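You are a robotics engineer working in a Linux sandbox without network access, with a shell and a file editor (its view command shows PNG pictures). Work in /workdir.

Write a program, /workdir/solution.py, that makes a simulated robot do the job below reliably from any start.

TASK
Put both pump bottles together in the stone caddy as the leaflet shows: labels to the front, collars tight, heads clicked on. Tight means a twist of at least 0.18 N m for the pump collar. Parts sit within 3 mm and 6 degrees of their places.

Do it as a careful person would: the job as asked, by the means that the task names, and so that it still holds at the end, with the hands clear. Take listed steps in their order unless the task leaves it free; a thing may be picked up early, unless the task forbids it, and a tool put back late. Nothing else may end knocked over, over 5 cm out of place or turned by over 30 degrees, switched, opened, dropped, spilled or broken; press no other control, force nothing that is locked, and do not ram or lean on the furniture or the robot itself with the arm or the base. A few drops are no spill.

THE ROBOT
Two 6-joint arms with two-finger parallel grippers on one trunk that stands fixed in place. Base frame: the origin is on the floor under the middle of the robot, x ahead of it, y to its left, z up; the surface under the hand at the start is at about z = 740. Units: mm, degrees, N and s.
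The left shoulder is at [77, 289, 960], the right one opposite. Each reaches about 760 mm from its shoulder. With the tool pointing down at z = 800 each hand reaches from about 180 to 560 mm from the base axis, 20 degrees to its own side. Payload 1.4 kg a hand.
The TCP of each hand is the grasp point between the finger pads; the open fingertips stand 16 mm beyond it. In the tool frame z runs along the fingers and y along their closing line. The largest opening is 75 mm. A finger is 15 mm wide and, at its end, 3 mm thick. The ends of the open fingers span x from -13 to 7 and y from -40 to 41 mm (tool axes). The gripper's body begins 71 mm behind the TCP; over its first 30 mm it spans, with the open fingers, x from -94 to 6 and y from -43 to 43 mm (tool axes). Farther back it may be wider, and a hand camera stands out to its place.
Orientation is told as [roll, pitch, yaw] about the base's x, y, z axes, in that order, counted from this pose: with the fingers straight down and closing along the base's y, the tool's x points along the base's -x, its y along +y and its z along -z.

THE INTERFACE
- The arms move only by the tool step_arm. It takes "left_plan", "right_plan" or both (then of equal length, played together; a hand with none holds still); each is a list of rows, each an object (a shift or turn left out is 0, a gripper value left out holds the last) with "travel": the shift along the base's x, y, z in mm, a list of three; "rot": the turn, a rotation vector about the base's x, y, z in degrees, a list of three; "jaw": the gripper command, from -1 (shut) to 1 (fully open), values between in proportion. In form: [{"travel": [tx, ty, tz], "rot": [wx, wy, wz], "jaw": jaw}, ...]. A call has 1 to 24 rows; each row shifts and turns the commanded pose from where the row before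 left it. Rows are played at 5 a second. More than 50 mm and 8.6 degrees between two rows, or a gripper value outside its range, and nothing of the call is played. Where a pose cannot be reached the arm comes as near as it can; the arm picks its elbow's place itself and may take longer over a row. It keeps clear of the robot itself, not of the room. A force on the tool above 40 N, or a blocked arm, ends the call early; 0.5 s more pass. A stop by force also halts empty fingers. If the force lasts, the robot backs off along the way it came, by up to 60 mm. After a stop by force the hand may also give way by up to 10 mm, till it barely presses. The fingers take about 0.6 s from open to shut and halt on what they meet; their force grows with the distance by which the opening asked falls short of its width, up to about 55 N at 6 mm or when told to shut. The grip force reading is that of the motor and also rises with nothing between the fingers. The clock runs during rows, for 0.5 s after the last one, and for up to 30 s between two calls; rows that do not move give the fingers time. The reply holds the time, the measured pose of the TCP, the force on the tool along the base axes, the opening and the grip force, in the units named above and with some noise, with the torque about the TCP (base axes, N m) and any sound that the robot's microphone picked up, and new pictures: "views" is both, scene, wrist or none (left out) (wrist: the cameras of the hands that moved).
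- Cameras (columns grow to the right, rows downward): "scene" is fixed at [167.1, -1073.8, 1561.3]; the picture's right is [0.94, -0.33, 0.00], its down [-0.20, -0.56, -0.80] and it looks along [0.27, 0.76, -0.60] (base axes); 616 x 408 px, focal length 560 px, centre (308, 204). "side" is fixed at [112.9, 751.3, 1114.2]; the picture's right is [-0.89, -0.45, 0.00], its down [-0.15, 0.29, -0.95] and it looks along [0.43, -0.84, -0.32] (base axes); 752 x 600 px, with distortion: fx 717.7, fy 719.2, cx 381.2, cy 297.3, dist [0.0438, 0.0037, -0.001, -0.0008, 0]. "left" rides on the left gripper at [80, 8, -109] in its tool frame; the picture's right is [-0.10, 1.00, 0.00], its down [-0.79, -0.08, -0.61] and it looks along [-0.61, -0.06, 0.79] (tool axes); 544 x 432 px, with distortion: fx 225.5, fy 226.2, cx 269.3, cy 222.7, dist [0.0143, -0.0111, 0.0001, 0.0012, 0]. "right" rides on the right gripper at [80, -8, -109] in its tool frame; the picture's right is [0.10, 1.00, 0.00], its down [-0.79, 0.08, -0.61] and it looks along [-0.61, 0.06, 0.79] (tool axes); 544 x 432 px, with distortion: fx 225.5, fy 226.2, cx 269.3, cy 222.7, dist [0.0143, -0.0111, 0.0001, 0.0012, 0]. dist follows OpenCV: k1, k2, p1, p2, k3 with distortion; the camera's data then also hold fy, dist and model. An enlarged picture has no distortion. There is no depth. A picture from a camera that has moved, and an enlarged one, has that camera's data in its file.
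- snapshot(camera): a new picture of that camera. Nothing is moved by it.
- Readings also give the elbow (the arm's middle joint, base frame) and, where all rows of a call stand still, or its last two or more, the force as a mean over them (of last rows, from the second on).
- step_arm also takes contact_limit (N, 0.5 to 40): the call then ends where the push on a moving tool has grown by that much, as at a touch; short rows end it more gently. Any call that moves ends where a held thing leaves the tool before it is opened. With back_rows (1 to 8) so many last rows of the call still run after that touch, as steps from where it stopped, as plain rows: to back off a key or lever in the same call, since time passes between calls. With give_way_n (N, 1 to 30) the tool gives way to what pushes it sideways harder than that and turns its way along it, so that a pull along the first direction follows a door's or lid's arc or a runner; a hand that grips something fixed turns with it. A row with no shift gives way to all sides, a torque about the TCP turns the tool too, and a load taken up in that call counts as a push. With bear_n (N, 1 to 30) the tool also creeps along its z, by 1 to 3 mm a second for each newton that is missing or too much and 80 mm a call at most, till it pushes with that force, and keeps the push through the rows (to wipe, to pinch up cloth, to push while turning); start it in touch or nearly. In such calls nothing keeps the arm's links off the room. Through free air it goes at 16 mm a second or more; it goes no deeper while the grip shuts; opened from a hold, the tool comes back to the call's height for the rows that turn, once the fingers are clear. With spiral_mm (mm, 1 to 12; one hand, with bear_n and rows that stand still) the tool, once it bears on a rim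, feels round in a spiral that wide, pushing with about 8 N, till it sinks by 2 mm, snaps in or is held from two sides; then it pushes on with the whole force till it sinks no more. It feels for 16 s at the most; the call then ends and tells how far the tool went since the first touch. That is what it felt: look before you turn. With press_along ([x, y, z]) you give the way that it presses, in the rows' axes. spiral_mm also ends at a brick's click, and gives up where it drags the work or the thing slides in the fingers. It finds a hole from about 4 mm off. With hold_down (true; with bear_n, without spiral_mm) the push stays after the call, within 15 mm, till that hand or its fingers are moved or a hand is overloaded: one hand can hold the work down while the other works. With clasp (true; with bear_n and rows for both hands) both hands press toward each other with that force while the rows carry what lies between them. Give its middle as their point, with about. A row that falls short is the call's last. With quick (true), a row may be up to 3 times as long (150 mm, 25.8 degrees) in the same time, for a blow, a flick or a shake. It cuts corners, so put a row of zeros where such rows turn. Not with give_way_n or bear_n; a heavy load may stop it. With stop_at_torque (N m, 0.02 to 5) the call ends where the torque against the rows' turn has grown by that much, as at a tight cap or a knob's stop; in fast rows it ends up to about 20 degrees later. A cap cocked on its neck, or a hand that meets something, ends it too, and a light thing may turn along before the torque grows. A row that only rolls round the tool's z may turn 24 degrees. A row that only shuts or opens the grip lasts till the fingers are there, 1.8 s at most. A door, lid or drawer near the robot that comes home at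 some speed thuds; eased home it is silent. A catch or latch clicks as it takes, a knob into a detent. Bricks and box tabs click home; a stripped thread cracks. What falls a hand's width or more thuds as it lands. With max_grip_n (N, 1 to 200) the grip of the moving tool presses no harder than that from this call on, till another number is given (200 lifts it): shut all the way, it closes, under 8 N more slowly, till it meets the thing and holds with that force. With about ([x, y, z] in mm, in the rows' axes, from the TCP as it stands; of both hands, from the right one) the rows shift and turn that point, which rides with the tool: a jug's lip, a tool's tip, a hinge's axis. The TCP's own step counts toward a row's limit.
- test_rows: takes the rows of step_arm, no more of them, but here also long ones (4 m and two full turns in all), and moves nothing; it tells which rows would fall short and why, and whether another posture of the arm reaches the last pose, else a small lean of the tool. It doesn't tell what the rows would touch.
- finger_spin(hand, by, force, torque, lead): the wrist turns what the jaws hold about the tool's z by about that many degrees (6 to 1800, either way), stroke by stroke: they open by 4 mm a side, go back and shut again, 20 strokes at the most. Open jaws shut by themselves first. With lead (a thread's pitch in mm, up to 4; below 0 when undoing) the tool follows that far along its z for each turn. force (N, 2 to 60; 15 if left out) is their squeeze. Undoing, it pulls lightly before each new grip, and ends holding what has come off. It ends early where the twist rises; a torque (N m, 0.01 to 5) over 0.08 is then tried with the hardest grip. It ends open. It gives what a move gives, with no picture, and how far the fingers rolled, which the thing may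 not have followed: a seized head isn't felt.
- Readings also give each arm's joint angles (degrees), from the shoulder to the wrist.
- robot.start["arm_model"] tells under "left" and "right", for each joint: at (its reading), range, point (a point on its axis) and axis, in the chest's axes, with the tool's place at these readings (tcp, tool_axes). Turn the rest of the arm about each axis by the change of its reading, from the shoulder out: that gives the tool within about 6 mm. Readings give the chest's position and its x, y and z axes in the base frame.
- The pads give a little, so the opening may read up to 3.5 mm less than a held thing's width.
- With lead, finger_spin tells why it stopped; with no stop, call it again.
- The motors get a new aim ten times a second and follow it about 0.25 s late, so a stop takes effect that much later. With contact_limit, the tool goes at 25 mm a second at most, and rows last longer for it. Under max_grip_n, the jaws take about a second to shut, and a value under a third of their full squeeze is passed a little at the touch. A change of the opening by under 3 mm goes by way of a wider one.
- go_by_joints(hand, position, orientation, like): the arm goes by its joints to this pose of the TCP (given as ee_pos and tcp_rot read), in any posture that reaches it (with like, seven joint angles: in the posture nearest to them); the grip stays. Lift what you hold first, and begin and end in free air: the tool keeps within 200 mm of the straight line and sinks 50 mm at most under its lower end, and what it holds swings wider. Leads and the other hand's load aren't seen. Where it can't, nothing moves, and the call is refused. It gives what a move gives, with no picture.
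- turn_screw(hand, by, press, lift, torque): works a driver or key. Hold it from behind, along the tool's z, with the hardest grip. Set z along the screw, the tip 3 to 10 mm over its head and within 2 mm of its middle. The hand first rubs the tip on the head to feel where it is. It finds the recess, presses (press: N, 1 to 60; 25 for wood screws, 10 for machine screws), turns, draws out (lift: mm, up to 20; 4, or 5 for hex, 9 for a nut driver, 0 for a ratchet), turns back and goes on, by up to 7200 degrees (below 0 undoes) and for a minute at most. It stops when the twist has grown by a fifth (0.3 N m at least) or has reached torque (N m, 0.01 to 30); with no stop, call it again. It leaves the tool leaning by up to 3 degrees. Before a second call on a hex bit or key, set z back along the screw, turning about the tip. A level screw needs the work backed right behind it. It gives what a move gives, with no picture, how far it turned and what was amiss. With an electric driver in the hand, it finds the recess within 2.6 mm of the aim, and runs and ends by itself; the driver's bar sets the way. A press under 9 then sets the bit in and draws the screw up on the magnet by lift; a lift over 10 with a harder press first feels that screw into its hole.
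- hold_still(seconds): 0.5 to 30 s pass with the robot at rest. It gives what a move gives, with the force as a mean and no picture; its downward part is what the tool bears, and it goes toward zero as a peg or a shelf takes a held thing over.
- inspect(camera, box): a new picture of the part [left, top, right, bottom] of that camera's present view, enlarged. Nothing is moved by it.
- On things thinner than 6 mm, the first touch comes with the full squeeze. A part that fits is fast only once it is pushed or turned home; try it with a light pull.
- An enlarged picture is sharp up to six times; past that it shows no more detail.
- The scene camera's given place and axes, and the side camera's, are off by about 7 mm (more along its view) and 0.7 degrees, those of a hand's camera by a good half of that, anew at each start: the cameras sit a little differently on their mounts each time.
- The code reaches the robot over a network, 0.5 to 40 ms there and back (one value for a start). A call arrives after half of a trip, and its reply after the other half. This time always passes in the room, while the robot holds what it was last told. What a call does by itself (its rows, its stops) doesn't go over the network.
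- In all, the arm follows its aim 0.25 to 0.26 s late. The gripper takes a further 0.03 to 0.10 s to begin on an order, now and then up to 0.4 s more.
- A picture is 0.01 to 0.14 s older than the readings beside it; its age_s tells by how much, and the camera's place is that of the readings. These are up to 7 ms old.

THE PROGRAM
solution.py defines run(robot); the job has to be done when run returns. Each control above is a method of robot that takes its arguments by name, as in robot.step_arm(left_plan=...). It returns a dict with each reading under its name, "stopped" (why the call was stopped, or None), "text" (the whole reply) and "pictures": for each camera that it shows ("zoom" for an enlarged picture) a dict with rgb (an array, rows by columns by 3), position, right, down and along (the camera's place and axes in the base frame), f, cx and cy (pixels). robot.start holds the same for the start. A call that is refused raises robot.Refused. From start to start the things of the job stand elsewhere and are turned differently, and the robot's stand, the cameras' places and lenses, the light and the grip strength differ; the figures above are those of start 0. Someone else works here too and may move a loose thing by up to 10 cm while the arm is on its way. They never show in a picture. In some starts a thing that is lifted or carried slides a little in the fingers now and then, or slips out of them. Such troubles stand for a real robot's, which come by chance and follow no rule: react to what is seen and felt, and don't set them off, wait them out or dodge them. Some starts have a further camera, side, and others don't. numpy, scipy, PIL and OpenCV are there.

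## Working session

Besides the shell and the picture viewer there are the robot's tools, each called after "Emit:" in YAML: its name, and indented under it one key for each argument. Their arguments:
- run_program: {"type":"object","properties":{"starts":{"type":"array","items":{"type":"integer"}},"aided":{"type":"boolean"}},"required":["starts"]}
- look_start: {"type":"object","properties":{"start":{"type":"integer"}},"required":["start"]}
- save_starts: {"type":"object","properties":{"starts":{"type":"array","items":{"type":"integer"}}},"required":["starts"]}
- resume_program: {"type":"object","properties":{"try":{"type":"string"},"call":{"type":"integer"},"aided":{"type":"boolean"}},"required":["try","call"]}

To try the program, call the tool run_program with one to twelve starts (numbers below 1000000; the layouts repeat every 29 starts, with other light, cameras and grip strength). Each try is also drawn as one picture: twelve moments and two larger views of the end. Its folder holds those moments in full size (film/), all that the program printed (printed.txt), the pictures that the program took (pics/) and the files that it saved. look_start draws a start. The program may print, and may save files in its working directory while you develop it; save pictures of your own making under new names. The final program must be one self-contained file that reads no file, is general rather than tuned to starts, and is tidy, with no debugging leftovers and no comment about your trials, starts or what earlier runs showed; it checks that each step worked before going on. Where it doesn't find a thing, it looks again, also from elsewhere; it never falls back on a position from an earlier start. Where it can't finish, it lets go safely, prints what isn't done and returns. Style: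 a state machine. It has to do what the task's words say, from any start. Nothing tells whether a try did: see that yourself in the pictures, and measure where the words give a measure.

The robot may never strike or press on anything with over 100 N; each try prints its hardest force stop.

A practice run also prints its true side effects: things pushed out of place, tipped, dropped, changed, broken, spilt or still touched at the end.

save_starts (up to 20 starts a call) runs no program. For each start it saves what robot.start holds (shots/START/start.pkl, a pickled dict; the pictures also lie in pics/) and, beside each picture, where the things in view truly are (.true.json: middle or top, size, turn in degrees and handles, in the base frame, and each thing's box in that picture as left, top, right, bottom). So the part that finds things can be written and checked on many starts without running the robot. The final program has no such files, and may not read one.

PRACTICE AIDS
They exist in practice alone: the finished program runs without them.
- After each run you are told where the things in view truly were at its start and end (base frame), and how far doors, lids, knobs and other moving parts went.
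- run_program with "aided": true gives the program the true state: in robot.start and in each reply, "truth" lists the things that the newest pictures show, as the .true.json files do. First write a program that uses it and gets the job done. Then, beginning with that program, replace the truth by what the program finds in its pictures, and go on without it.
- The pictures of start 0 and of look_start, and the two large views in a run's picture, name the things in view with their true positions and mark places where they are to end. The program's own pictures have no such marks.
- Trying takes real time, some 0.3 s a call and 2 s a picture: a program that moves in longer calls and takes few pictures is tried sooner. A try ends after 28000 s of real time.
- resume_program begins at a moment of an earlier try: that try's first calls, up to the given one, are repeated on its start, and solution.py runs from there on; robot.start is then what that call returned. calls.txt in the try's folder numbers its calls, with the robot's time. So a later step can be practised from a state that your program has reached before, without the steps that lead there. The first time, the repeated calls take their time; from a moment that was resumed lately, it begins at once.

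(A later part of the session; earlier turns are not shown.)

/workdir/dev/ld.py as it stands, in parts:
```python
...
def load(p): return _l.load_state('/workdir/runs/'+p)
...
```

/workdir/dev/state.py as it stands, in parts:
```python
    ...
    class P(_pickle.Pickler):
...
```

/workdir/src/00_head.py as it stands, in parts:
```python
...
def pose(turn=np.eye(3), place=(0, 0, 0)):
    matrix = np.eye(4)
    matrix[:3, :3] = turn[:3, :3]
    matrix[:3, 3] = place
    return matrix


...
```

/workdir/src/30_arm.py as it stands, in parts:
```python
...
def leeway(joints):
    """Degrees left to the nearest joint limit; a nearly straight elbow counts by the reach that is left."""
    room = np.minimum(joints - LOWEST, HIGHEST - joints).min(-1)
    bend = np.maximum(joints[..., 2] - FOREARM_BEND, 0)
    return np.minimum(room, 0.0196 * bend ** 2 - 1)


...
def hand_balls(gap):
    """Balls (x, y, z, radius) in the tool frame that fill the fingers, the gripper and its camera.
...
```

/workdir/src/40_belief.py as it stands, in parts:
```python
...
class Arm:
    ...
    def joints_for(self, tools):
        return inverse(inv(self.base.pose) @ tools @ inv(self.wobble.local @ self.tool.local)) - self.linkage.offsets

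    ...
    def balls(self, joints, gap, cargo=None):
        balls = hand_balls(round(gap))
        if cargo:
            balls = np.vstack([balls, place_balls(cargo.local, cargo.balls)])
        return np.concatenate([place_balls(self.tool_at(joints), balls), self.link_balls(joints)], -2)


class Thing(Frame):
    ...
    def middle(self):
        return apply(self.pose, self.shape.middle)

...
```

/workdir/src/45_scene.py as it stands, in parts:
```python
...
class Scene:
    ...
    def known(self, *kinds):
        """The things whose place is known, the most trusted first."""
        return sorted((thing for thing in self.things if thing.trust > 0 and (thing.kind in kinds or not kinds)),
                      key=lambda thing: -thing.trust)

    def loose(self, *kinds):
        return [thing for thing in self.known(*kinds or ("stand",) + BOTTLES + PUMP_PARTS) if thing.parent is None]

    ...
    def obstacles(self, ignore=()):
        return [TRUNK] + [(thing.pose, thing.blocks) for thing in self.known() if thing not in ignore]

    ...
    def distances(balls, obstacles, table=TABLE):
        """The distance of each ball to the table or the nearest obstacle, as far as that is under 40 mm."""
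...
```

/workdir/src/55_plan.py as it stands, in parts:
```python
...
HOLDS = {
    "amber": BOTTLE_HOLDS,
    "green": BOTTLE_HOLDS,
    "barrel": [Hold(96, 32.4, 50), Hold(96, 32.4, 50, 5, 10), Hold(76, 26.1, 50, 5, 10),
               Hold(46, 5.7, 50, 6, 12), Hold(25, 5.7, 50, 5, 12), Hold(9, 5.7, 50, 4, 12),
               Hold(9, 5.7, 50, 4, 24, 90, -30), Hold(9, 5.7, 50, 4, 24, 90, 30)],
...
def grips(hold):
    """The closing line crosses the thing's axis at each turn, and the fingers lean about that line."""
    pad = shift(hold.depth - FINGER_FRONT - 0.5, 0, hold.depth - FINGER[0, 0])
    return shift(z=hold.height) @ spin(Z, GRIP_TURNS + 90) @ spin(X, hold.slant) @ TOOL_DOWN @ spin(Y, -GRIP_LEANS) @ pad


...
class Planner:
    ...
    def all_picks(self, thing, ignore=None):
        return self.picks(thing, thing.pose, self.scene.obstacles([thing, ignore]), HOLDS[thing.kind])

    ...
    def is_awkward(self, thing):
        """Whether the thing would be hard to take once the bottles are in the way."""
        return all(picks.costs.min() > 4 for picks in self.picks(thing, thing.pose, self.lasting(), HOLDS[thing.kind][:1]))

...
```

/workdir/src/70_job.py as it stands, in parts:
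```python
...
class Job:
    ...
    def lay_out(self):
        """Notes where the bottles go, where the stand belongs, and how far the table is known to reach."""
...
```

View /workdir/tmp/a.png

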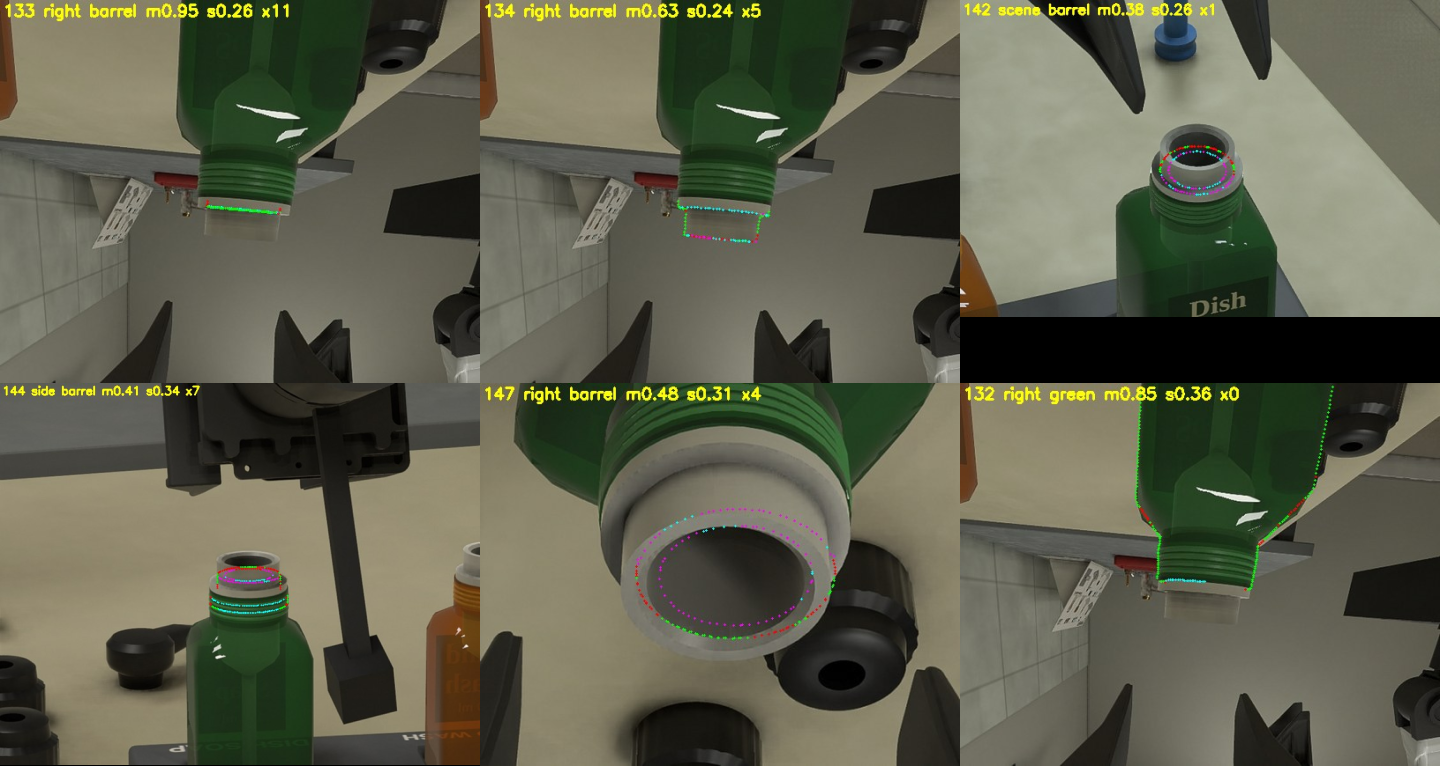

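```bash
cd /workdir && W=190 dev/L 025_start15 'SETBACK|MOVE' | head -24; echo; W=190 dev/L 025_start18 'SETBACK|MOVE' | head -24; echo;  W=190 dev/L 025_start10 'SETBACK|MOVE' | head -8
```

```text
[61 t33 c26] MOVE piston green right hold 1 cost 3.91 final False lean 60.0 from [ 768. -302. 764.] to [434. 57.] pick [ 0. 77. 46. -1. -1. 1.]
[85 t60 c28] MOVE stand green right hold 0 cost 20.71 final False lean 42.0 from [ 675. -424. 778.] to [ 554. -603.] pick [-13. 63. 54. 24. -10. -10.]
[111 t86 c29] MOVE barrel green right hold 5 cost 17.08 final False lean 120.0 from [ 774. -454. 752.] to [ 418. -165.] pick [-14. 85. 29. 17. -8. 44.]
[134 t112 c33] MOVE stand green right hold 0 cost 0.0 final False lean 42.0 from [ 557. -605. 778.] to [ 675. -422.] pick [-36. 54. 70. 21. -24. -29.]
[145 t128 c33] SETBACK grasp the fingers did not close on the stand
[154 t130 c35] MOVE stand green right hold 0 cost 0.44 final False lean 48.0 from [ 556. -606. 778.] to [ 675. -422.] pick [-37. 50. 79. 10. -27. -27.]
[164 t140 c35] SETBACK grasp the fingers did not close on the stand
[173 t142 c38] MOVE stand green right hold 0 cost 0.18 final False lean 48.0 from [ 556. -606. 778.] to [ 675. -422.] pick [-37. 50. 79. 10. -28. -28.]
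[185 t154 c38] SETBACK grasp the right arm was stopped: stopped in row 4 (right hand): the held thing left the tool; the commanded pose is now the measured one
[199 t157 c41] MOVE stand green right hold 0 cost 0.05 final False lean 48.0 from [ 571. -611. 778.] to [ 675. -422.] pick [-37. 54. 71. 15. -29. -29.]
[213 t170 c41] SETBACK grasp the fingers did not close on the stand
[223 t172 c43] MOVE stand green right hold 0 cost 0.04 final False lean 42.0 from [ 569. -612. 778.] to [ 675. -422.] pick [-36. 58. 61. 26. -26. -31.]
[247 t200 c45] MOVE green green right hold 0 cost 0.41 final True lean 48.0 from [594. 56. 794.] to [ 586. -214.] pick [32. 59. 58. 17. -7. -5.]
[276 t228 c47] MOVE amber amber right hold 1 cost 7.54 final False lean 84.0 from [794. -72. 794.] to [ 534. -483.] pick [ 18. 88. 28. -19. 1. 0.]
[300 t252 c48] MOVE amber amber right hold 0 cost 0.08 final True lean 30.0 from [ 536. -484. 794.] to [ 568. -111.] pick [-26. 50. 63. 54. -28. -63.]
[310 t261 c50] MOVE amber amber right hold 0 cost 0.04 final True lean 29.72 from [ 539. -480. 831.] to [ 568. -111.] pick [-26. 49. 57. 62. -28. -63.]
[335 t289 c53] MOVE barrel green right hold 0 cost 1.15 final True lean 72.0 from [ 457. -203. 752.] to [ 587. -214.] pick [ -1. 59. 71. 55. -15. 46.]
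[366 t323 c55] SETBACK confirm the barrel does not sit right
[376 t326 c58] MOVE barrel green right hold 0 cost 1.29 final True lean 36.0 from [ 587. -213. 806.] to [ 587. -214.] pick [14. 50. 65. 43. 24. 44.]
[378 t332 c59] SETBACK approach the barrel is not where it was
[393 t338 c62] SETBACK search there is no place to look from
[408 t347 c66] MOVE barrel green right hold 0 cost 2.15 final True lean 78.0 from [ 484. -387. 752.] to [ 587. -214.] pick [ -1. 65. 57. 60. 7. -38.]
[436 t374 c67] SETBACK insert the barrel is not seen where it should be
[448 t377 c71] MOVE barrel green right hold 0 cost 3.24 final False lean 80.06 from [ 586. -194. 883.] to [ 453. -472.] pick [25. 36. 95. -6. 57. 29.]

[116 t76 c35] MOVE stand amber right hold 0 cost 14.45 final False lean 42.0 from [ 675. -264. 778.] to [ 437. -465.] pick [ 4. 59. 61. 21. 3. -0.]
[130 t94 c35] SETBACK grasp the fingers did not close on the stand
[141 t96 c37] MOVE amber amber left hold 0 cost 1.23 final True lean 72.0 from [764. 62. 794.] to [606. 42.] pick [-18. 74. 45. -14. 0. -1.]
[199 t153 c41] MOVE green green left hold 0 cost 0.34 final True lean 48.0 from [665. 258. 794.] to [599. -62.] pick [ 2. 56. 60. 26. 33. 35.]
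[228 t182 c45] MOVE barrel amber right hold 0 cost 0.69 final True lean 60.0 from [ 557. -404. 752.] to [606. 42.] pick [ 6. 66. 62. 52. 25. -86.]
[239 t199 c45] SETBACK carry the right arm was stopped: stopped in row 7 (right hand): the held thing left the tool; the commanded pose is now the measured one
[253 t202 c49] MOVE barrel amber right hold 0 cost 0.59 final True lean 54.0 from [ 556. -414. 752.] to [606. 42.] pick [ 6. 75. 46. 63. 31. -78.]
[284 t238 c54] MOVE barrel green right hold 0 cost 2.4 final False lean 120.0 from [ 547. -215. 752.] to [439. 26.] pick [11. 53. 83. 15. 18. 24.]
[302 t259 c56] MOVE barrel green left hold 0 cost 1.08 final True lean 66.0 from [457. 77. 752.] to [599. -63.] pick [-14. 48. 92. 32. 16. -87.]
[333 t298 c59] MOVE spring amber left hold 0 cost 0.43 final True lean 36.0 from [474. -96. 753.] to [606. 41.] pick [-42. 58. 70. 19. 18. 27.]

[70 t36 c28] MOVE stand amber right hold 0 cost 9.38 final False lean 30.0 from [ 628. -213. 778.] to [ 582. -406.] pick [10. 57. 59. 35. 5. 6.]
[83 t52 c28] MOVE stand amber right hold 0 cost 0.0 final False lean 22.4 from [ 633. -212. 816.] to [ 582. -406.] pick [10. 55. 54. 42. 5. 6.]
[93 t61 c30] MOVE spring amber right hold 0 cost 1.98 final False lean 48.0 from [ 710. -119. 753.] to [382. -26.] pick [16. 76. 44. 13. 1. -2.]
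[111 t81 c33] MOVE stand amber right hold 0 cost 0.0 final False lean 30.0 from [ 582. -405. 778.] to [ 626. -214.] pick [-13. 46. 79. 25. -6. -13.]
[134 t104 c34] MOVE amber amber left hold 0 cost 0.23 final True lean 42.0 from [568. 239. 794.] to [614. 56.] pick [-14. 43. 82. 31. -32. -49.]
[166 t137 c37] MOVE green green left hold 0 cost 2.21 final False lean 66.0 from [680. 291. 794.] to [482. 94.] pick [ 3. 49. 91. -22. 17. 7.]
[185 t156 c38] MOVE green green left hold 0 cost 0.78 final True lean 54.0 from [482. 92. 794.] to [543. -19.] pick [-12. 53. 67. 66. 56. 93.]
[215 t189 c41] MOVE barrel amber right hold 0 cost 0.86 final True lean 66.0 from [ 476. -188. 752.] to [615. 57.] pick [ -2. 62. 67. 59. -16. 60.]
```

View /workdir/runs/025_start15/film.png

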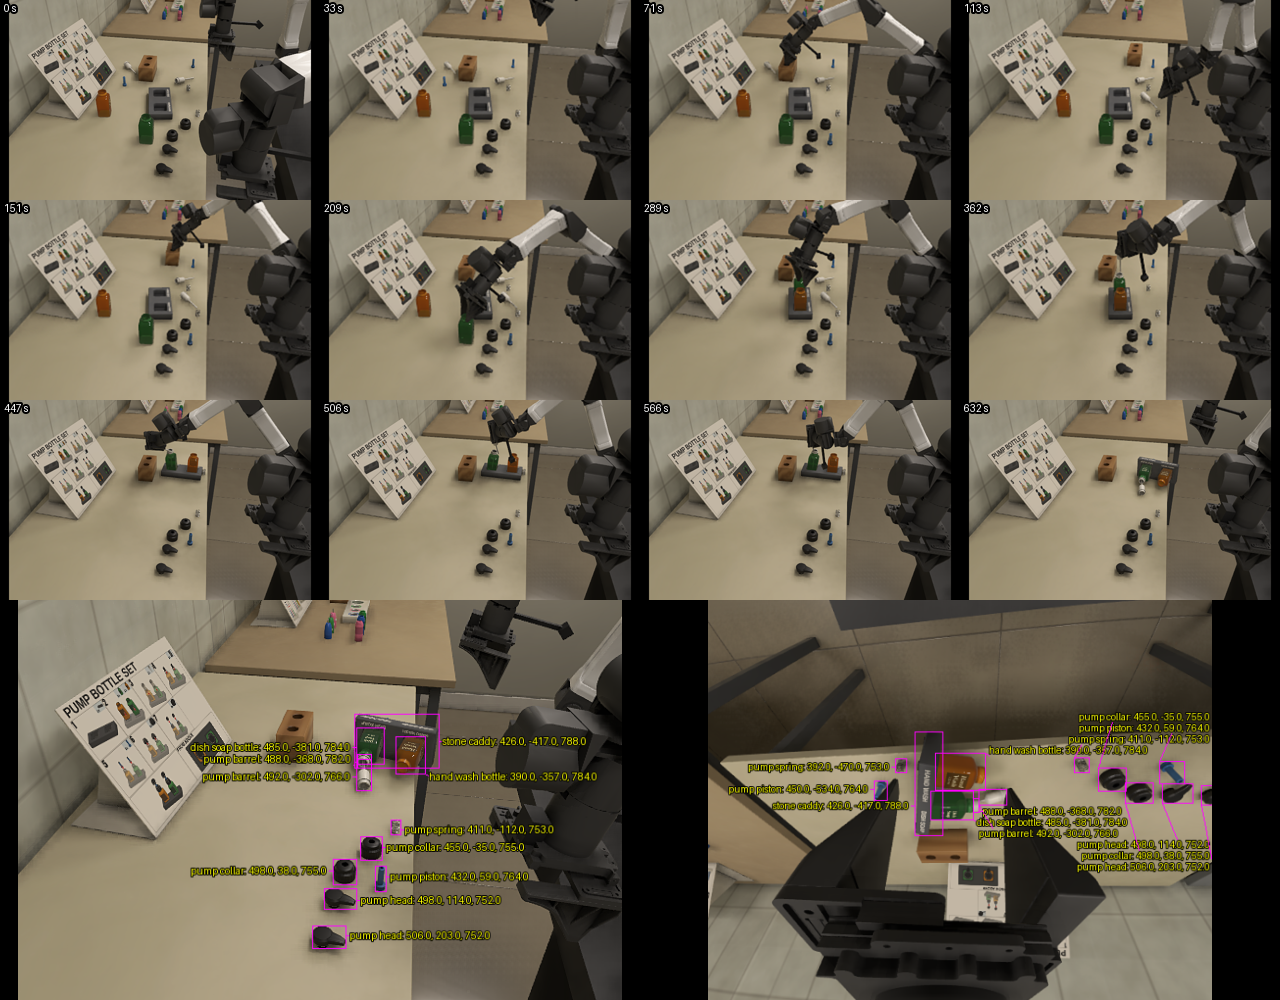

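```bash
cd /workdir && W=170 dev/R 025_start15 86 100; echo; W=170 dev/R 025_start15 134 146; echo; W=170 dev/R 025_start15 160 164 'rows|stand at'; echo;  W=170 dev/R 025_start15 180 186 'rows|stand at'; echo; W=170 dev/R 025_start18 116 130
```

```text
[86 t65 c28] right 14 rows [ 241. -474.5 36.2] -> [ 671.7 -418.4 854.3] F [-7.9 2.1 -0.6] T [-0.04, -0.06, -0.1] gap 66.8 0.1 
[87 t65 c28] fit 54 right stand m1.00 s0.85 x1 step [ 0.9 0.5 0.4 -0.4 0.3 0.2] scale 2.5
[87 t65 c28] stand at [ 675. -422.8 778. ] tilt 0.1 yaw 90.2 TRUE d=[ 3. -7.8 -0. ] tilt 0 yaw -90.0
[88 t66 c28] right 2 rows [ -1.6 1.3 -11.6] -> [ 669.6 -416.8 842.4] F [ 3. -0.6 -0.3] T [0.0, 0.02, -0.01] gap 66.8 0.0 
[89 t66 c28] fit 55 right stand m0.99 s1.00 x5 step [ 0. -0.4 0.9 -0.4 0.2 0. ] scale 2.7
[89 t66 c28] stand at [ 675.1 -422.6 778. ] tilt 0.1 yaw 90.3 TRUE d=[ 3.1 -7.6 -0. ] tilt 0 yaw -90.0
[90 t67 c28] right 1 rows [-0.1 0.1 -7. ] -> [ 669.9 -416.5 836.7] F [-0.7 0. 0.8] T [0.02, 0.02, -0.01] gap 66.8 0.1 
[91 t67 c28] right 1 rows [-0.3 -0.1 -0.4] -> [ 668.6 -416.8 832.9] F [ 4.8 -1.7 -0.4] T [0.01, 0.04, 0.01] gap 66.8 0.0 
[92 t68 c28] right 1 rows [ 0.3 -0. 1.1] -> [ 668.7 -416.9 833. ] F [ 1.3 0.1 -1.1] T [-0.01, 0.01, 0.0] gap 66.8 0.1 
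[93 t69 c28] right 1 rows [0.2 0. 1.1] -> [ 669.6 -416.8 835.4] F [ 0.5 0. -1.1] T [-0.02, -0.06, -0.01] gap 66.8 0.0 
[94 t70 c28] right 3 rows [ -0.1 -0. -16.8] -> [ 669.4 -416.7 822.8] F [ 8. -1.8 -0.5] T [0.0, 0.04, 0.0] gap 66.8 0.0 
[95 t70 c28] fit 56 right stand m0.99 s0.93 x1 step [ 0.1 -0.1 0.5 -0.2 0.1 -0.1] scale 2.6
[95 t70 c28] stand at [ 675.2 -422.4 778. ] tilt 0.1 yaw 90.3 TRUE d=[ 3.2 -7.4 -0. ] tilt 0 yaw -90.0
[96 t71 c28] right 1 rows [ 0. 0.2 -4.2] -> [ 669.1 -417.7 818.7] F [-1.9 0.3 0.6] T [-0.01, 0.02, -0.02] gap 66.8 0.1 
[97 t72 c28] right 1 rows [ 0.1 0.4 -1. ] -> [ 669.8 -416.5 817.2] F [-1. 0.1 0.3] T [0.07, 0.01, 0.0] gap 66.8 0.1 
[97 t72 c28] == grasp
[98 t73 c28] right 1 rows [0 0 0] {'max_grip_n': 200} -> [ 669.6 -416.3 817.4] F [-5. 1.3 2.5] T [0.05, 0.18, 0.05] gap 49.6 54.8 
[99 t74 c28] right 5 rows [ 9.7 -1.6 12.7] -> [ 670. -416.1 819.4] F [-3.6 0.9 -2.9] T [0.09, 0.09, -0.01] gap 49.9 55.6 
[100 t76 c28] right 4 rows [-0. 0.1 39.9] -> [ 670.8 -416.3 854.3] F [ 0.8 0.5 -5.8] T [-0.04, -0.04, -0.03] gap 49.5 55.1 

[134 t112 c33] fit 96 right barrel m0.62 s0.86 x3 step [ 0.8 -1.7 0.4 1. -0.9 -0.5] scale 4.2
[134 t112 c33] barrel at [ 455.8 -203.1 751.8] tilt 84.1 yaw 41.9 TRUE d=[ 6.8 -6.1 0.8] tilt 84 yaw 42.0
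[134 t112 c33] == choose
[134 t112 c33] MOVE stand green right hold 0 cost 0.0 final False lean 42.0 from [ 557. -605. 778.] to [ 675. -422.] pick [-36. 54. 70. 21. -24. -29.]
[134 t112 c33] == approach
[135 t117 c33] right 18 rows [ 153.2 -410.4 73.6] -> [ 552.5 -598. 858.1] F [-6.3 4.8 -0.3] T [-0.07, -0.07, -0.04] gap 67.3 0.1 
[136 t117 c33] fit 97 right stand m1.00 s0.85 x0 step [-0.5 0.5 -0.4 -0.1 0.1 -0.2] scale 2.6
[136 t117 c33] stand at [ 556.8 -605. 778. ] tilt 0.1 yaw 90.0 TRUE d=[ 2.8 -8. 0. ] tilt 0 yaw -90.0
[137 t118 c33] right 2 rows [ -0.9 -0.1 -12.1] -> [ 551.2 -597.8 847.3] F [-0.5 -1.1 1.3] T [0.01, 0.06, -0.01] gap 67.3 0.0 
[138 t118 c33] fit 98 right stand m1.00 s1.00 x5 step [-0.8 0.6 0.4 -0. 0.2 -0.2] scale 2.7
[138 t118 c33] stand at [ 556.7 -605.3 778. ] tilt 0.1 yaw 90.0 TRUE d=[ 2.7 -8.3 0. ] tilt 0 yaw -90.0
[139 t119 c33] right 2 rows [-0.3 -0.7 -8.3] -> [ 550.4 -598.9 838.7] F [ 0.5 -1. 1.6] T [0.05, 0.04, -0.06] gap 67.3 0.1 
[140 t120 c33] right 3 rows [ 0.2 -0.1 -17.2] -> [ 551.8 -599.2 823.2] F [0.1 0. 1.1] T [0.01, -0.01, -0.04] gap 67.3 0.0 
[141 t120 c33] fit 99 right stand m1.00 s0.92 x1 step [-0.7 0.8 0.5 0. 0.1 -0.2] scale 2.6
[141 t120 c33] stand at [ 556.4 -605.8 778. ] tilt 0.2 yaw 89.9 TRUE d=[ 2.4 -8.8 0. ] tilt 0 yaw -90.0
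[142 t121 c33] right 1 rows [-0.7 -0.5 -3.5] -> [ 551.6 -599.4 818.7] F [-1.8 1.4 1.1] T [-0.02, 0.01, 0.01] gap 67.3 0.0 
[143 t122 c33] right 1 rows [-0.4 -0. -0.1] -> [ 551. -599. 817.8] F [ 6.5 -5.7 -1.4] T [0.09, 0.07, -0.03] gap 67.4 0.0 
[143 t122 c33] == grasp
[144 t128 c33] right 1 rows [0 0 0] {'max_grip_n': 200} -> [ 550.1 -598.9 818.7] F [ 0.3 -0.5 3.7] T [-0.06, 0.32, 0.01] gap 52.6 54.3 
[145 t128 c33] right 1 rows [0 0 0] -> [ 550.6 -598.9 818.6] F [ 0.2 0.2 -0.1] T [0.03, 0.03, 0.05] gap 67.3 0.2 
[145 t128 c33] SETBACK grasp the fingers did not close on the stand
[145 t128 c33] == recover
[146 t129 c33] right 1 rows [0 0 0] -> [ 550.6 -598.9 818.5] F [-0.1 0.6 0. ] T [0.03, 0.0, -0.01] gap 67.3 0.1 

[160 t137 c35] right 3 rows [ 0.1 0. -17. ] -> [ 549.7 -600.2 821.3] F [ 4.1 -3.2 -1. ] T [0.02, 0.05, -0.03] gap 67.3 0.1 
[161 t137 c35] stand at [ 556.3 -605.9 778. ] tilt 0.2 yaw 90.3 TRUE d=[ 2.3 -8.9 0. ] tilt 0 yaw -90.0
[162 t137 c35] right 1 rows [ 0.3 0.4 -2.9] -> [ 550. -599.7 818. ] F [0.2 0. 1.5] T [0.02, 0.07, 0.02] gap 67.3 0.0 
[163 t139 c35] right 1 rows [0 0 0] {'max_grip_n': 200} -> [ 556.6 -601.8 825.3] F [-1.3 1.6 3.9] T [-0.06, -0.05, -0.06] gap 42.9 54.2 
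[164 t140 c35] right 1 rows [0 0 0] -> [ 554.6 -601.3 821.1] F [ 2.7 -2. 0.8] T [0.09, 0.01, 0.0] gap 67.0 0.0 

[180 t148 c38] right 3 rows [ -0.2 -0.4 -16.7] -> [ 556.7 -601. 820.8] F [-3.7 3.2 1.7] T [0.02, 0.02, -0.01] gap 67.0 0.1 
[181 t148 c38] stand at [ 563.9 -607.5 778. ] tilt 0.2 yaw 91.3 TRUE d=[ 2.9 -8.5 0. ] tilt 0 yaw -89.0
[182 t149 c38] right 1 rows [ 0.4 -0.1 -3. ] -> [ 557.7 -601.7 818.1] F [ 0.3 -0.5 1.4] T [0.03, 0.08, -0.07] gap 67.0 0.2 
[183 t151 c38] right 1 rows [0 0 0] {'max_grip_n': 200} -> [ 561.3 -601.9 821.2] F [ 3.6 -2.1 3.4] T [0.27, 0.25, -0.02] gap 49.9 54.5 
[184 t152 c38] right 5 rows [ 8.2 -4. 11.9] -> [ 561. -603.2 823.1] F [ 4.5 -4.4 -2.7] T [0.16, 0.07, 0.01] gap 49.4 54.0 
[185 t154 c38] right 4 rows [-0. 0.8 39.9] -> [ 565.4 -605.7 852.9] F [ 1.7 -0.4 1.2] T [0.05, 0.06, 0.07] gap 0.0 41.9 STOP stopped in row 4 (right hand): the held thing
[186 t154 c38] right 1 rows [0 0 0] -> [ 565.4 -605.6 853. ] F [-0.3 0. 0.2] T [0.0, 0.0, 0.03] gap 0.0 41.9 

[116 t76 c34] blob right grey [ 274. -431.] 928 []
[116 t76 c34] KNOWN {} lea[1001 45]t3 cad[601 -10]t3 sta[ 674 -264]t3 gre[664 258]t3 amb[763 61]t3 bar[ 546 -215]t3 col[494 181]t3 col[437 -23]t3 hea[444 317]t3 hea[555 2
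[116 t76 c34] == choose
[116 t76 c34] == choose
[116 t76 c35] MOVE stand amber right hold 0 cost 14.45 final False lean 42.0 from [ 675. -264. 778.] to [ 437. -465.] pick [ 4. 59. 61. 21. 3. -0.]
[116 t76 c35] == approach
[117 t80 c35] right 10 rows [308.4 209.9 -40.2] -> [ 663.3 -270.6 847. ] F [-3.1 0. -0.8] T [-0.02, -0.02, -0.01] gap 67.1 0.1 
[118 t80 c35] fit 52 right stand m1.00 s1.00 x5 step [ 1.8 -7.8 4.1 -0.5 -0.1 0.3] scale 2.3
[118 t80 c35] stand at [ 677.4 -263.8 777.9] tilt 0.1 yaw 90.2 TRUE d=[ 5.4 1.2 -0.1] tilt 0 yaw -90.0
[119 t82 c35] right 2 rows [ 7.2 2. -7.5] -> [ 671.1 -268.5 839.6] F [-5.4 -0.9 0.5] T [0.02, -0.02, 0.0] gap 67.1 0.2 
[120 t82 c35] fit 53 right stand m1.00 s1.00 x11 step [ 0.7 0.3 -1.2 -0.1 -0.1 0.1] scale 2.7
[120 t82 c35] stand at [ 677.4 -264.3 777.9] tilt 0.0 yaw 90.2 TRUE d=[ 5.4 0.7 -0.1] tilt 0 yaw -90.0
[121 t82 c35] right 2 rows [-0.1 0.8 -9.1] -> [ 672. -267.2 832.3] F [-0.2 -0.5 0.9] T [-0.02, 0.05, 0.06] gap 67.1 0.0 
[122 t83 c35] right 1 rows [-0.3 -0. -0.7] -> [ 671.9 -267.2 831.8] F [-0.2 0.1 2. ] T [-0.01, 0.01, 0.04] gap 67.1 0.1 
[123 t84 c35] right 1 rows [-0.3 -0. -0.5] -> [ 670.9 -267.3 829.1] F [2. 0.1 0.7] T [0.05, 0.02, 0.02] gap 67.1 0.1 
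[124 t85 c35] right 1 rows [0.1 0. 0.6] -> [ 671.6 -267.3 830.3] F [ 4.6 1.2 -0.3] T [-0.03, 0.06, -0.09] gap 67.1 0.1 
[125 t86 c35] right 3 rows [ -0.2 0. -16.9] -> [ 671. -267.5 815.7] F [-0.1 0.6 0.8] T [0.0, 0.04, 0.0] gap 67.1 0.0 
[126 t86 c35] fit 54 right stand m1.00 s0.92 x2 step [ 0.9 0.2 0. -0.1 -0.1 0.2] scale 2.6
[126 t86 c35] stand at [ 677.3 -263.9 777.9] tilt 0.1 yaw 90.3 TRUE d=[ 5.3 1.1 -0.1] tilt 0 yaw -90.0
[127 t87 c35] right 1 rows [-0.1 0.9 -3.8] -> [ 671.8 -267.1 811.5] F [4.6 0.8 0.3] T [-0.03, 0.05, 0.05] gap 67.1 0.1 
[128 t87 c35] right 1 rows [-0.3 0.3 -0.3] -> [ 671.2 -266.6 810.4] F [ 0.5 -0.5 -1. ] T [0.01, -0.02, -0.03] gap 67.1 0.0 
[128 t87 c35] == grasp
[129 t93 c35] right 1 rows [0 0 0] {'max_grip_n': 200} -> [ 669.3 -265.9 811. ] F [2. 0.3 4.3] T [0.01, 0.37, 0.02] gap 51.5 55.2 
[130 t94 c35] right 1 rows [0 0 0] -> [ 670.3 -265.8 811.5] F [2. 0.4 2.3] T [-0.03, 0.06, -0.01] gap 67.1 0.0 
[130 t94 c35] SETBACK grasp the fingers did not close on the stand
[130 t94 c35] == recover
```

```bash
cd /workdir && cat dev/ld.py dev/state.py; ls runs/025_start18/st | sort -n | head -30 | tr '\n' ' '; W=200 dev/R 025_start18 131 141; W=150 dev/R 025_start18 60 116 'KNOWN|==|blob' | head -40
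```

```text
from dev.lib import *
import dev.lib as _l, pickle as _pickle
_l._pickle=_pickle
class Spy: pass
_l.Spy=Spy
exec(open('/workdir/dev/state.py').read(),_l.__dict__)
def load(p): return _l.load_state('/workdir/runs/'+p)
import glob as _glob
@functools.lru_cache
def _picmap(run):
    ns=[int(l.split()[0]) for l in open(f'/workdir/runs/{run}/calls.txt') if 'inspect' in l or 'snapshot' in l]
    fs=sorted((f for f in _glob.glob(f'/workdir/runs/{run}/pics/*.png') if '/000_' not in f),key=lambda f:int(f.split('/')[-1].split('_')[0]))
    return {n:f[:-4] for n,f in zip(ns,fs)}
def picfile(run,n): return _picmap(run).get(n)
def _names():
    g=globals();d={k:v for k,v in g.items() if isinstance(v,type) and v.__module__==Belief.__module__}
    d.update({'shape:'+k:v for k,v in SHAPES.items()});return d
def dump_state(obj,path):
    ids={id(v):k for k,v in _names().items()}
    class P(_pickle.Pickler):
        def persistent_id(s,o):
            if isinstance(o,Spy): return 'robot'
            if isinstance(o,dict) and 'pictures' in o: return 'reply'
            return ids.get(id(o))
    P(open(path,'wb')).dump(obj)
def load_state(path,robot=None):
    d=_names();d['robot']=robot;d['reply']=robot and robot.start
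    class U(_pickle.Unpickler):
        def persistent_load(s,k): return d[k]
    return U(open(path,'rb')).load()
def resume(path,robot):
    job=load_state('/workdir/runs/'+path,Spy(robot))
    if 'left_ee_pos' in robot.start:
        for a in job.scene.arms: a.follow(a.reading(robot.start));a.aim=a.joints;a.gap=robot.start[a.name+'_finger_gap']
    return job
def truths(*words):
    return ' '.join(f"{t['name'].split()[-1]} {[int(v) for v in t['centre']]} z{[int(v) for v in t.get('foot_top_z',[])]} y{t['yaw']:.0f} t{t.get('tilt')};" for t in DEV.last.get('truth',[]) if any(w in t['name'] for w in words) and (t['centre'][2]>780 or 'caddy' in t['name']))
67_choose.pkl 73_choose.pkl 79_choose.pkl 84_choose.pkl 90_choose.pkl 98_choose.pkl 101_choose.pkl 108_choose.pkl 116_choose.pkl 128_grasp.pkl 130_recover.pkl 141_choose.pkl 149_grasp.pkl 154_insert.pkl 199_choose.pkl 206_grasp.pkl 211_insert.pkl 228_choose.pkl 235_grasp.pkl 239_recover.pkl 253_choose.pkl 259_grasp.pkl 265_insert.pkl 284_choose.pkl 291_grasp.pkl 302_choose.pkl 309_grasp.pkl 315_insert.pkl 333_choose.pkl 339_grasp.pkl [131 t95 c35] right 1 rows [0 0 0] -> [ 670.3 -265.7 811.4] F [1.8 0. 0.9] T [-0.01, 0.09, -0.05] gap 67.1 0.1 
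[132 t96 c35] right 4 rows [ 0.1 -0.1 40. ] -> [ 669.9 -266.5 847.2] F [-1.1 -0.2 -3.4] T [0.02, -0.06, 0.07] gap 67.1 0.0 
[134 t96 c35] fit 55 scene caddy m1.00 s1.00 x0 step [ 0.1 0.2 -0.1 -0.1 -0.2 -0. ] scale 2.5
[134 t96 c35] caddy at [602.9 -9.9 755.7] tilt 0.1 yaw -93.6 TRUE d=[ 2.9 2.1 -0.3] tilt 0 yaw -94.0
[135 t96 c35] fit 56 scene spring m0.72 s0.95 x0 step [ 0.5 1.6 0.7 -0. -0.1 -0.5] scale 2.1
[136 t96 c35] blob scene grey [ 385. -364.] 1639 [('caddy', 10821, 0), ('collar', 1491, 0)]
[137 t96 c36] blob scene grey [260. 364.] 598 [('barrel', 931, 83)]
[138 t96 c36] blob scene grey [362. 69.] 182 [('head', 498, 0)]
[140 t96 c36] fit 57 side spring m0.83 s1.00 x1 step [-2.2 -0.3 0.8 0.1 -0.2 -3.3] scale 3.9
[140 t96 c36] spring at [ 761.6 -317.8 753. ] tilt 0.1 yaw 27.5 TRUE d=[ 4.6 1.2 -0. ] tilt 0 yaw 158.0
[141 t96 c36] KNOWN {} lea[1001 45]t3 cad[602 -9]t3 sta[ 677 -263]t3 gre[665 258]t3 amb[764 61]t3 bar[ 547 -215]t3 col[495 182]t3 col[438 -23]t3 hea[445 317]t3 hea[556 265]t3 bar[ 557 -404]t3 pis[713 
[141 t96 c36] == choose
[141 t96 c37] MOVE amber amber left hold 0 cost 1.23 final True lean 72.0 from [764. 62. 794.] to [606. 42.] pick [-18. 74. 45. -14. 0. -1.]
[141 t96 c37] == approach
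[61 t31 c21] blob right grey [555. -32.] 1801 [('caddy', 11449, 0), ('head', 1167, 0)]
[63 t31 c21] blob right grey [ 334. -427.] 2021 [('collar', 2255, 0), ('head', 1872, 0)]
[64 t31 c21] blob right grey [ 849. -728.] 239 [('head', 1332, 0), ('collar', 977, 0)]
[67 t36 c24] blob right grey [453. 331.] 339 [('head', 1739, 0), ('collar', 1238, 0)]
[67 t36 c26] KNOWN {} lea[1001 45]t3 cad[601 -10]t3 sta[ 674 -264]t3 gre[663 258]t3 amb[762 61]t3 bar[ 545 -215]t3 col[493 181]t3 col[436 -23]t3 hea[4
[67 t36 c26] == choose
[67 t36 c26] == search
[70 t41 c27] blob right grey [ 270. -676.] 1887 [('barrel', 1835, 83)]
[71 t41 c27] blob right grey [ 301. -111.] 991 []
[72 t41 c27] blob right grey [ 330. -601.] 856 [('head', 1315, 0), ('collar', 1125, 0)]
[73 t41 c27] blob right grey [ 252. -100.] 576 []
[73 t41 c28] KNOWN {} lea[1001 45]t3 cad[601 -10]t3 sta[ 674 -264]t3 gre[663 258]t3 amb[762 61]t3 bar[ 545 -215]t3 col[493 181]t3 col[436 -23]t3 hea[4
[73 t41 c28] == choose
[73 t41 c28] == search
[76 t44 c28] blob right grey [259. -93.] 1014 []
[77 t44 c28] blob right grey [ 781. -730.] 659 [('head', 1291, 0), ('collar', 1238, 0)]
[78 t44 c28] blob right grey [ 271. -697.] 1722 [('barrel', 1835, 83)]
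[79 t44 c29] blob right grey [ 331. -631.] 890 []
[79 t44 c29] KNOWN {} lea[1001 45]t3 cad[601 -10]t3 sta[ 674 -264]t3 gre[663 258]t3 amb[762 61]t3 bar[ 545 -215]t3 col[493 181]t3 col[436 -23]t3 hea[4
[79 t44 c29] == choose
[79 t44 c29] == search
[83 t51 c29] blob right grey [ 271. -572.] 9380 [('barrel', 1910, 83)]
[84 t51 c29] blob right grey [ 380. -702.] 576 [('barrel', 507, 83)]
[84 t51 c29] KNOWN {} lea[1001 45]t3 cad[601 -10]t3 sta[ 674 -264]t3 gre[663 258]t3 amb[762 61]t3 bar[ 545 -215]t3 col[493 181]t3 col[436 -23]t3 hea[4
[84 t51 c29] == choose
[84 t51 c29] == search
[88 t58 c30] blob right grey [ 323. -589.] 8172 [('barrel', 1911, 83)]
[89 t58 c30] blob right grey [ 472. -729.] 3353 [('head', 1431, 0)]
[90 t58 c30] blob right grey [491. 219.] 61 [('head', 423, 0)]
[90 t58 c30] KNOWN {} lea[1001 45]t3 cad[601 -10]t3 sta[ 674 -264]t3 gre[663 258]t3 amb[762 61]t3 bar[ 545 -215]t3 col[493 181]t3 col[436 -23]t3 hea[4
[90 t58 c30] == choose
[90 t58 c30] == search
[93 t60 c30] blob right grey [ 271. -658.] 2399 []
[94 t60 c31] blob right grey [271. -54.] 957 []
[95 t60 c31] blob right grey [ 337. -602.] 660 [('head', 952, 0), ('collar', 661, 0)]
[96 t60 c31] blob right grey [ 253. -474.] 300 []
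[97 t60 c31] blob right grey [ 763. -724.] 158 [('head', 1109, 0)]
[98 t60 c31] blob right grey [418. -28.] 19 []
[98 t60 c31] KNOWN {} lea[1001 45]t3 cad[601 -10]t3 sta[ 674 -264]t3 gre[663 258]t3 amb[762 61]t3 bar[ 545 -215]t3 col[493 181]t3 col[436 -23]t3 hea[4
[98 t60 c31] == choose
```

```bash
cd /workdir && W=400 dev/R 025_start18 67 67 'KNOWN'; W=400 dev/R 025_start18 108 116 'KNOWN'; cat > tmp/s.py <<'E'
from dev.ld import *
for st in ('116_choose','141_choose'):
    job=load(f'025_start18/st/{st}.pkl');P=job.planner
    if not job.caddy: job.lay_out()
    for t in job.scene.loose('spring','piston'):
        if t.middle[0]<650: continue
        print(st,t.kind,t.middle,P.is_awkward(t),[(p.arm.name,HOLDS[t.kind].index(p.hold),p.costs.min().round(1)) for p in P.all_picks(t)],[(p.arm.name,HOLDS[t.kind].index(p.hold),p.costs.min().round(1)) for p in P.all_picks(t,job.stand)])
    print('stand',[(p.arm.name,p.costs.round(1)) for p in P.all_picks(job.stand)])
    arm=job.scene.arms[1];hold=HOLDS['stand'][0]
    for lean in (18,24,30,36,42,48):
        for turn in (0,180):
            g=grips(hold)[turn//6,(lean+120)//6];T=job.stand.pose@g
            j=arm.joints_for(T)
            if leeway(j)>-20: print(lean,turn,j.round(),leeway(j).round(1),job.scene.distances(arm.balls(j,67),job.scene.obstacles([job.stand])).min())
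    print(P.table)
E
export OMP_NUM_THREADS=1 OPENBLAS_NUM_THREADS=1; python -m tmp.s
```

```text
[67 t36 c26] KNOWN {} lea[1001 45]t3 cad[601 -10]t3 sta[ 674 -264]t3 gre[663 258]t3 amb[762 61]t3 bar[ 545 -215]t3 col[493 181]t3 col[436 -23]t3 hea[444 317]t3 hea[555 265]t3 bar[ 556 -405]t3 pis[712 -95]t3 pis[ 416 -138]t3 spr[472 -96]t3 spr[ 760 -317]t2 cad[ 294 -561]t1?
[108 t74 c33] KNOWN {} lea[1001 45]t3 cad[601 -10]t3 sta[ 674 -264]t3 gre[664 258]t3 amb[763 61]t3 bar[ 546 -215]t3 col[494 181]t3 col[437 -23]t3 hea[444 317]t3 hea[555 265]t3 bar[ 556 -404]t3 pis[712 -95]t3 pis[ 417 -137]t3 spr[473 -96]t3 spr[ 760 -317]t2 cad[ 294 -561]t1?
[116 t76 c34] KNOWN {} lea[1001 45]t3 cad[601 -10]t3 sta[ 674 -264]t3 gre[664 258]t3 amb[763 61]t3 bar[ 546 -215]t3 col[494 181]t3 col[437 -23]t3 hea[444 317]t3 hea[555 265]t3 bar[ 556 -404]t3 pis[712 -95]t3 pis[ 417 -137]t3 spr[473 -96]t3 spr[ 760 -317]t2
116_choose piston [712.51 -95.36 763.94] False [('right', 0, np.float64(0.3)), ('right', 1, np.float64(1.5))] [('right', 0, np.float64(0.3)), ('right', 1, np.float64(1.5))]
116_choose spring [ 760.49 -317.84  752.97] True [] [('right', 0, np.float64(6.6)), ('right', 1, np.float64(5.4))]
stand [('right', array([1.4, 0. , 0. ]))]
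30 180 [ 4. 81. 11. 62.  2.  0.] -9.1 59.83259011938833
36 180 [ 4. 66. 45. 36.  3. -0.] 17.8 59.83270468799947
42 180 [ 4. 59. 61. 21.  3. -0.] 41.2 59.83282028153769
48 180 [ 4. 55. 73.  7.  4. -0.] 52.8 59.10136745163361
(array([ 417.24, -464.88]), array([763.12, 317.26]))
141_choose piston [713.59 -95.13 763.95] False [('right', 0, np.float64(1.1)), ('right', 1, np.float64(2.0))] [('right', 0, np.float64(1.1)), ('right', 1, np.float64(2.1))]
141_choose spring [ 761.62 -317.8   752.96] True [] []
stand [('right', array([3.2, 0.3, 0.2]))]
30 180 [ 4. 81.  9. 64.  2. -0.] -11.5 62.39563404597311
36 180 [ 4. 68. 40. 38.  3. -0.] 12.7 62.39554797906078
42 180 [ 4. 61. 58. 22.  3. -0.] 37.4 62.395459912729166
48 180 [ 4. 56. 70.  8.  3. -0.] 50.0 58.65897907401475
(array([ 417.24, -464.88]), array([763.12, 317.26]))
```

```bash
cd /workdir && cat > tmp/s.py <<'E'
from dev.ld import *
job=load(f'025_start18/st/141_choose.pkl');P=job.planner
t=[t for t in job.scene.loose('spring') if t.middle[0]>650][0]
arm=job.scene.arms[1];hold=HOLDS['spring'][0]
print(arm.base.pose[:3,3],arm.linkage.offsets,[ (x.kind,x.middle.round()) for x in job.scene.known()])
for lean in range(36,80,6):
    T=t.pose@grips(hold)[:,(lean+120)//6];j=arm.joints_for(T);k=leeway(j).argmax();j=j[k]
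    b=arm.balls(j,31);d=job.scene.distances(b,job.scene.obstacles([job.stand,t]))
    print(lean,j.round(),leeway(j).round(1),d[16:].min().round(1),d[16:].argmin()+16,len(b),(hand_balls(31)[d[16:].argmin()+16] if d[16:].argmin()+16<len(hand_balls(31)) else ''))
E
export OMP_NUM_THREADS=1 OPENBLAS_NUM_THREADS=1; python -m tmp.s
```

```text
[  51.92 -302.01  960.39] [ 0.04 -0.13  0.03 -2.46 -0.8   2.87] [('leaflet', array([1001.,   45.,  832.])), ('caddy', array([603., -10., 756.])), ('stand', array([ 677., -264.,  778.])), ('green', array([665., 259., 794.])), ('amber', array([764.,  62., 794.])), ('barrel', array([ 547., -215.,  752.])), ('collar', array([495., 182., 755.])), ('collar', array([438., -23., 755.])), ('head', array([446., 317., 752.])), ('head', array([557., 266., 752.])), ('barrel', array([ 558., -405.,  752.])), ('piston', array([714., -95., 764.])), ('piston', array([ 418., -137.,  764.])), ('spring', array([474., -96., 753.])), ('spring', array([ 762., -318.,  753.]))]
36 [ -1.  88. -17.  76.   1.  -2.] -36.6 62.4 92 105 
42 [-1. 89. -5. 57.  1. -2.] -25.2 62.4 92 105 
48 [-1. 90.  5. 39.  2. -2.] -15.0 42.1 90 105 [  88.    -7.  -120.    22.9]
54 [-1. 91. 16. 21.  2. -2.] -3.6 1.9 90 105 [  88.    -7.  -120.    22.9]
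60 [-1. 80. 43. -1.  2. -2.] 15.9 -14.5 90 105 [  88.    -7.  -120.    22.9]
66 [ -1.  78.  53. -14.   2.  -2.] 29.8 -30.7 90 105 [  88.    -7.  -120.    22.9]
72 [ -1.  78.  60. -26.   2.  -2.] 39.5 -46.5 90 105 [  88.    -7.  -120.    22.9]
78 [ -1.  79.  63. -37.   2.  -3.] 39.0 -61.9 90 105 [  88.    -7.  -120.    22.9]
```

```bash
cd /workdir && W=200 dev/L 025_start17 'SETBACK|MOVE' | head -12; for s in 5 10 2 16; do W=200 dev/L 025_start$s '.' | grep -B3 SETBACK | grep -v rows; done
```

```text
[62 t36 c26] MOVE amber amber left hold 0 cost 0.05 final True lean 24.0 from [527. 196. 794.] to [524. 53.] pick [-12. 36. 87. 31. 8. 12.]
[94 t69 c28] MOVE green green left hold 0 cost 0.03 final True lean 18.0 from [585. 314. 794.] to [426. 15.] pick [ 1. 53. 56. 53. -7. -30.]
[122 t98 c31] MOVE barrel amber right hold 0 cost 1.07 final True lean 66.0 from [ 425. -197. 752.] to [523. 52.] pick [ 29. 59. 70. 61. 10. -40.]
[154 t136 c35] MOVE barrel green right hold 0 cost 4.23 final False lean -42.0 from [642. 58. 752.] to [ 469. -372.] pick [ 25. 74. 43. 24. -25. -23.]
[165 t154 c36] SETBACK carry the right arm was stopped: stopped in row 2 (right hand): the held thing left the tool; the commanded pose is now the measured one
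[180 t158 c40] MOVE stand green right hold 0 cost 21.58 final False lean 18.0 from [ 575. -213. 778.] to [ 463. -418.] pick [ 9. 52. 64. 43. 0. 13.]
[204 t184 c42] MOVE barrel green right hold 3 cost 21.2 final False lean -72.0 from [ 813. -319. 752.] to [ 462. -214.] pick [ -0. 92. 27. 3. 24. 108.]
[213 t195 c42] SETBACK approach the right arm was stopped: stopped in row 3 (right hand): the force on the tool passed its limit at 40 N (the readings are from after the stop); the commanded pose is n
[224 t197 c45] MOVE piston green right hold 0 cost 20.44 final False lean 24.0 from [ 633. -359. 764.] to [ 383. -298.] pick [-6. 64. 51. 39. 5. 20.]
[243 t218 c47] MOVE barrel green right hold 3 cost 20.65 final False lean -84.0 from [ 816. -322. 752.] to [ 493. -163.] pick [ -4. 89. 34. -5. 9. 104.]
[268 t246 c51] MOVE stand green right hold 0 cost 0.05 final False lean 18.0 from [ 464. -417. 778.] to [ 576. -215.] pick [-19. 31. 102. 27. -7. -13.]
[290 t268 c52] MOVE barrel green left hold 1 cost 2.67 final True lean 60.0 from [ 443. -179. 752.] to [424. 14.] pick [-66. 71. 50. 38. -19. 97.]
[64 t34 c26] == approach
[66 t40 c27] fit 47 right spring m0.74 s1.00 x4 step [ 9.5 1.5 10.3 0. -0.5 -2.4] scale 4.6
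[66 t40 c27] SETBACK approach the spring is not where it was
[618 t746 c74] fit 383 left head m0.00 s1.00 x0 step [ 0.6 0.2 -0.1 -0.1 -0.1 -2.9] scale 8.0
[618 t746 c74] SETBACK approach the head is not where it was
[387 t459 c58] fit 288 right collar m0.04 s1.00 x5 step [ 1.8 -3.1 1.5 -0. -0.1 -0.1] scale 6.2
[387 t459 c58] SETBACK approach the collar is not where it was
[381 t387 c69] SETBACK insert the collar does not go in
```

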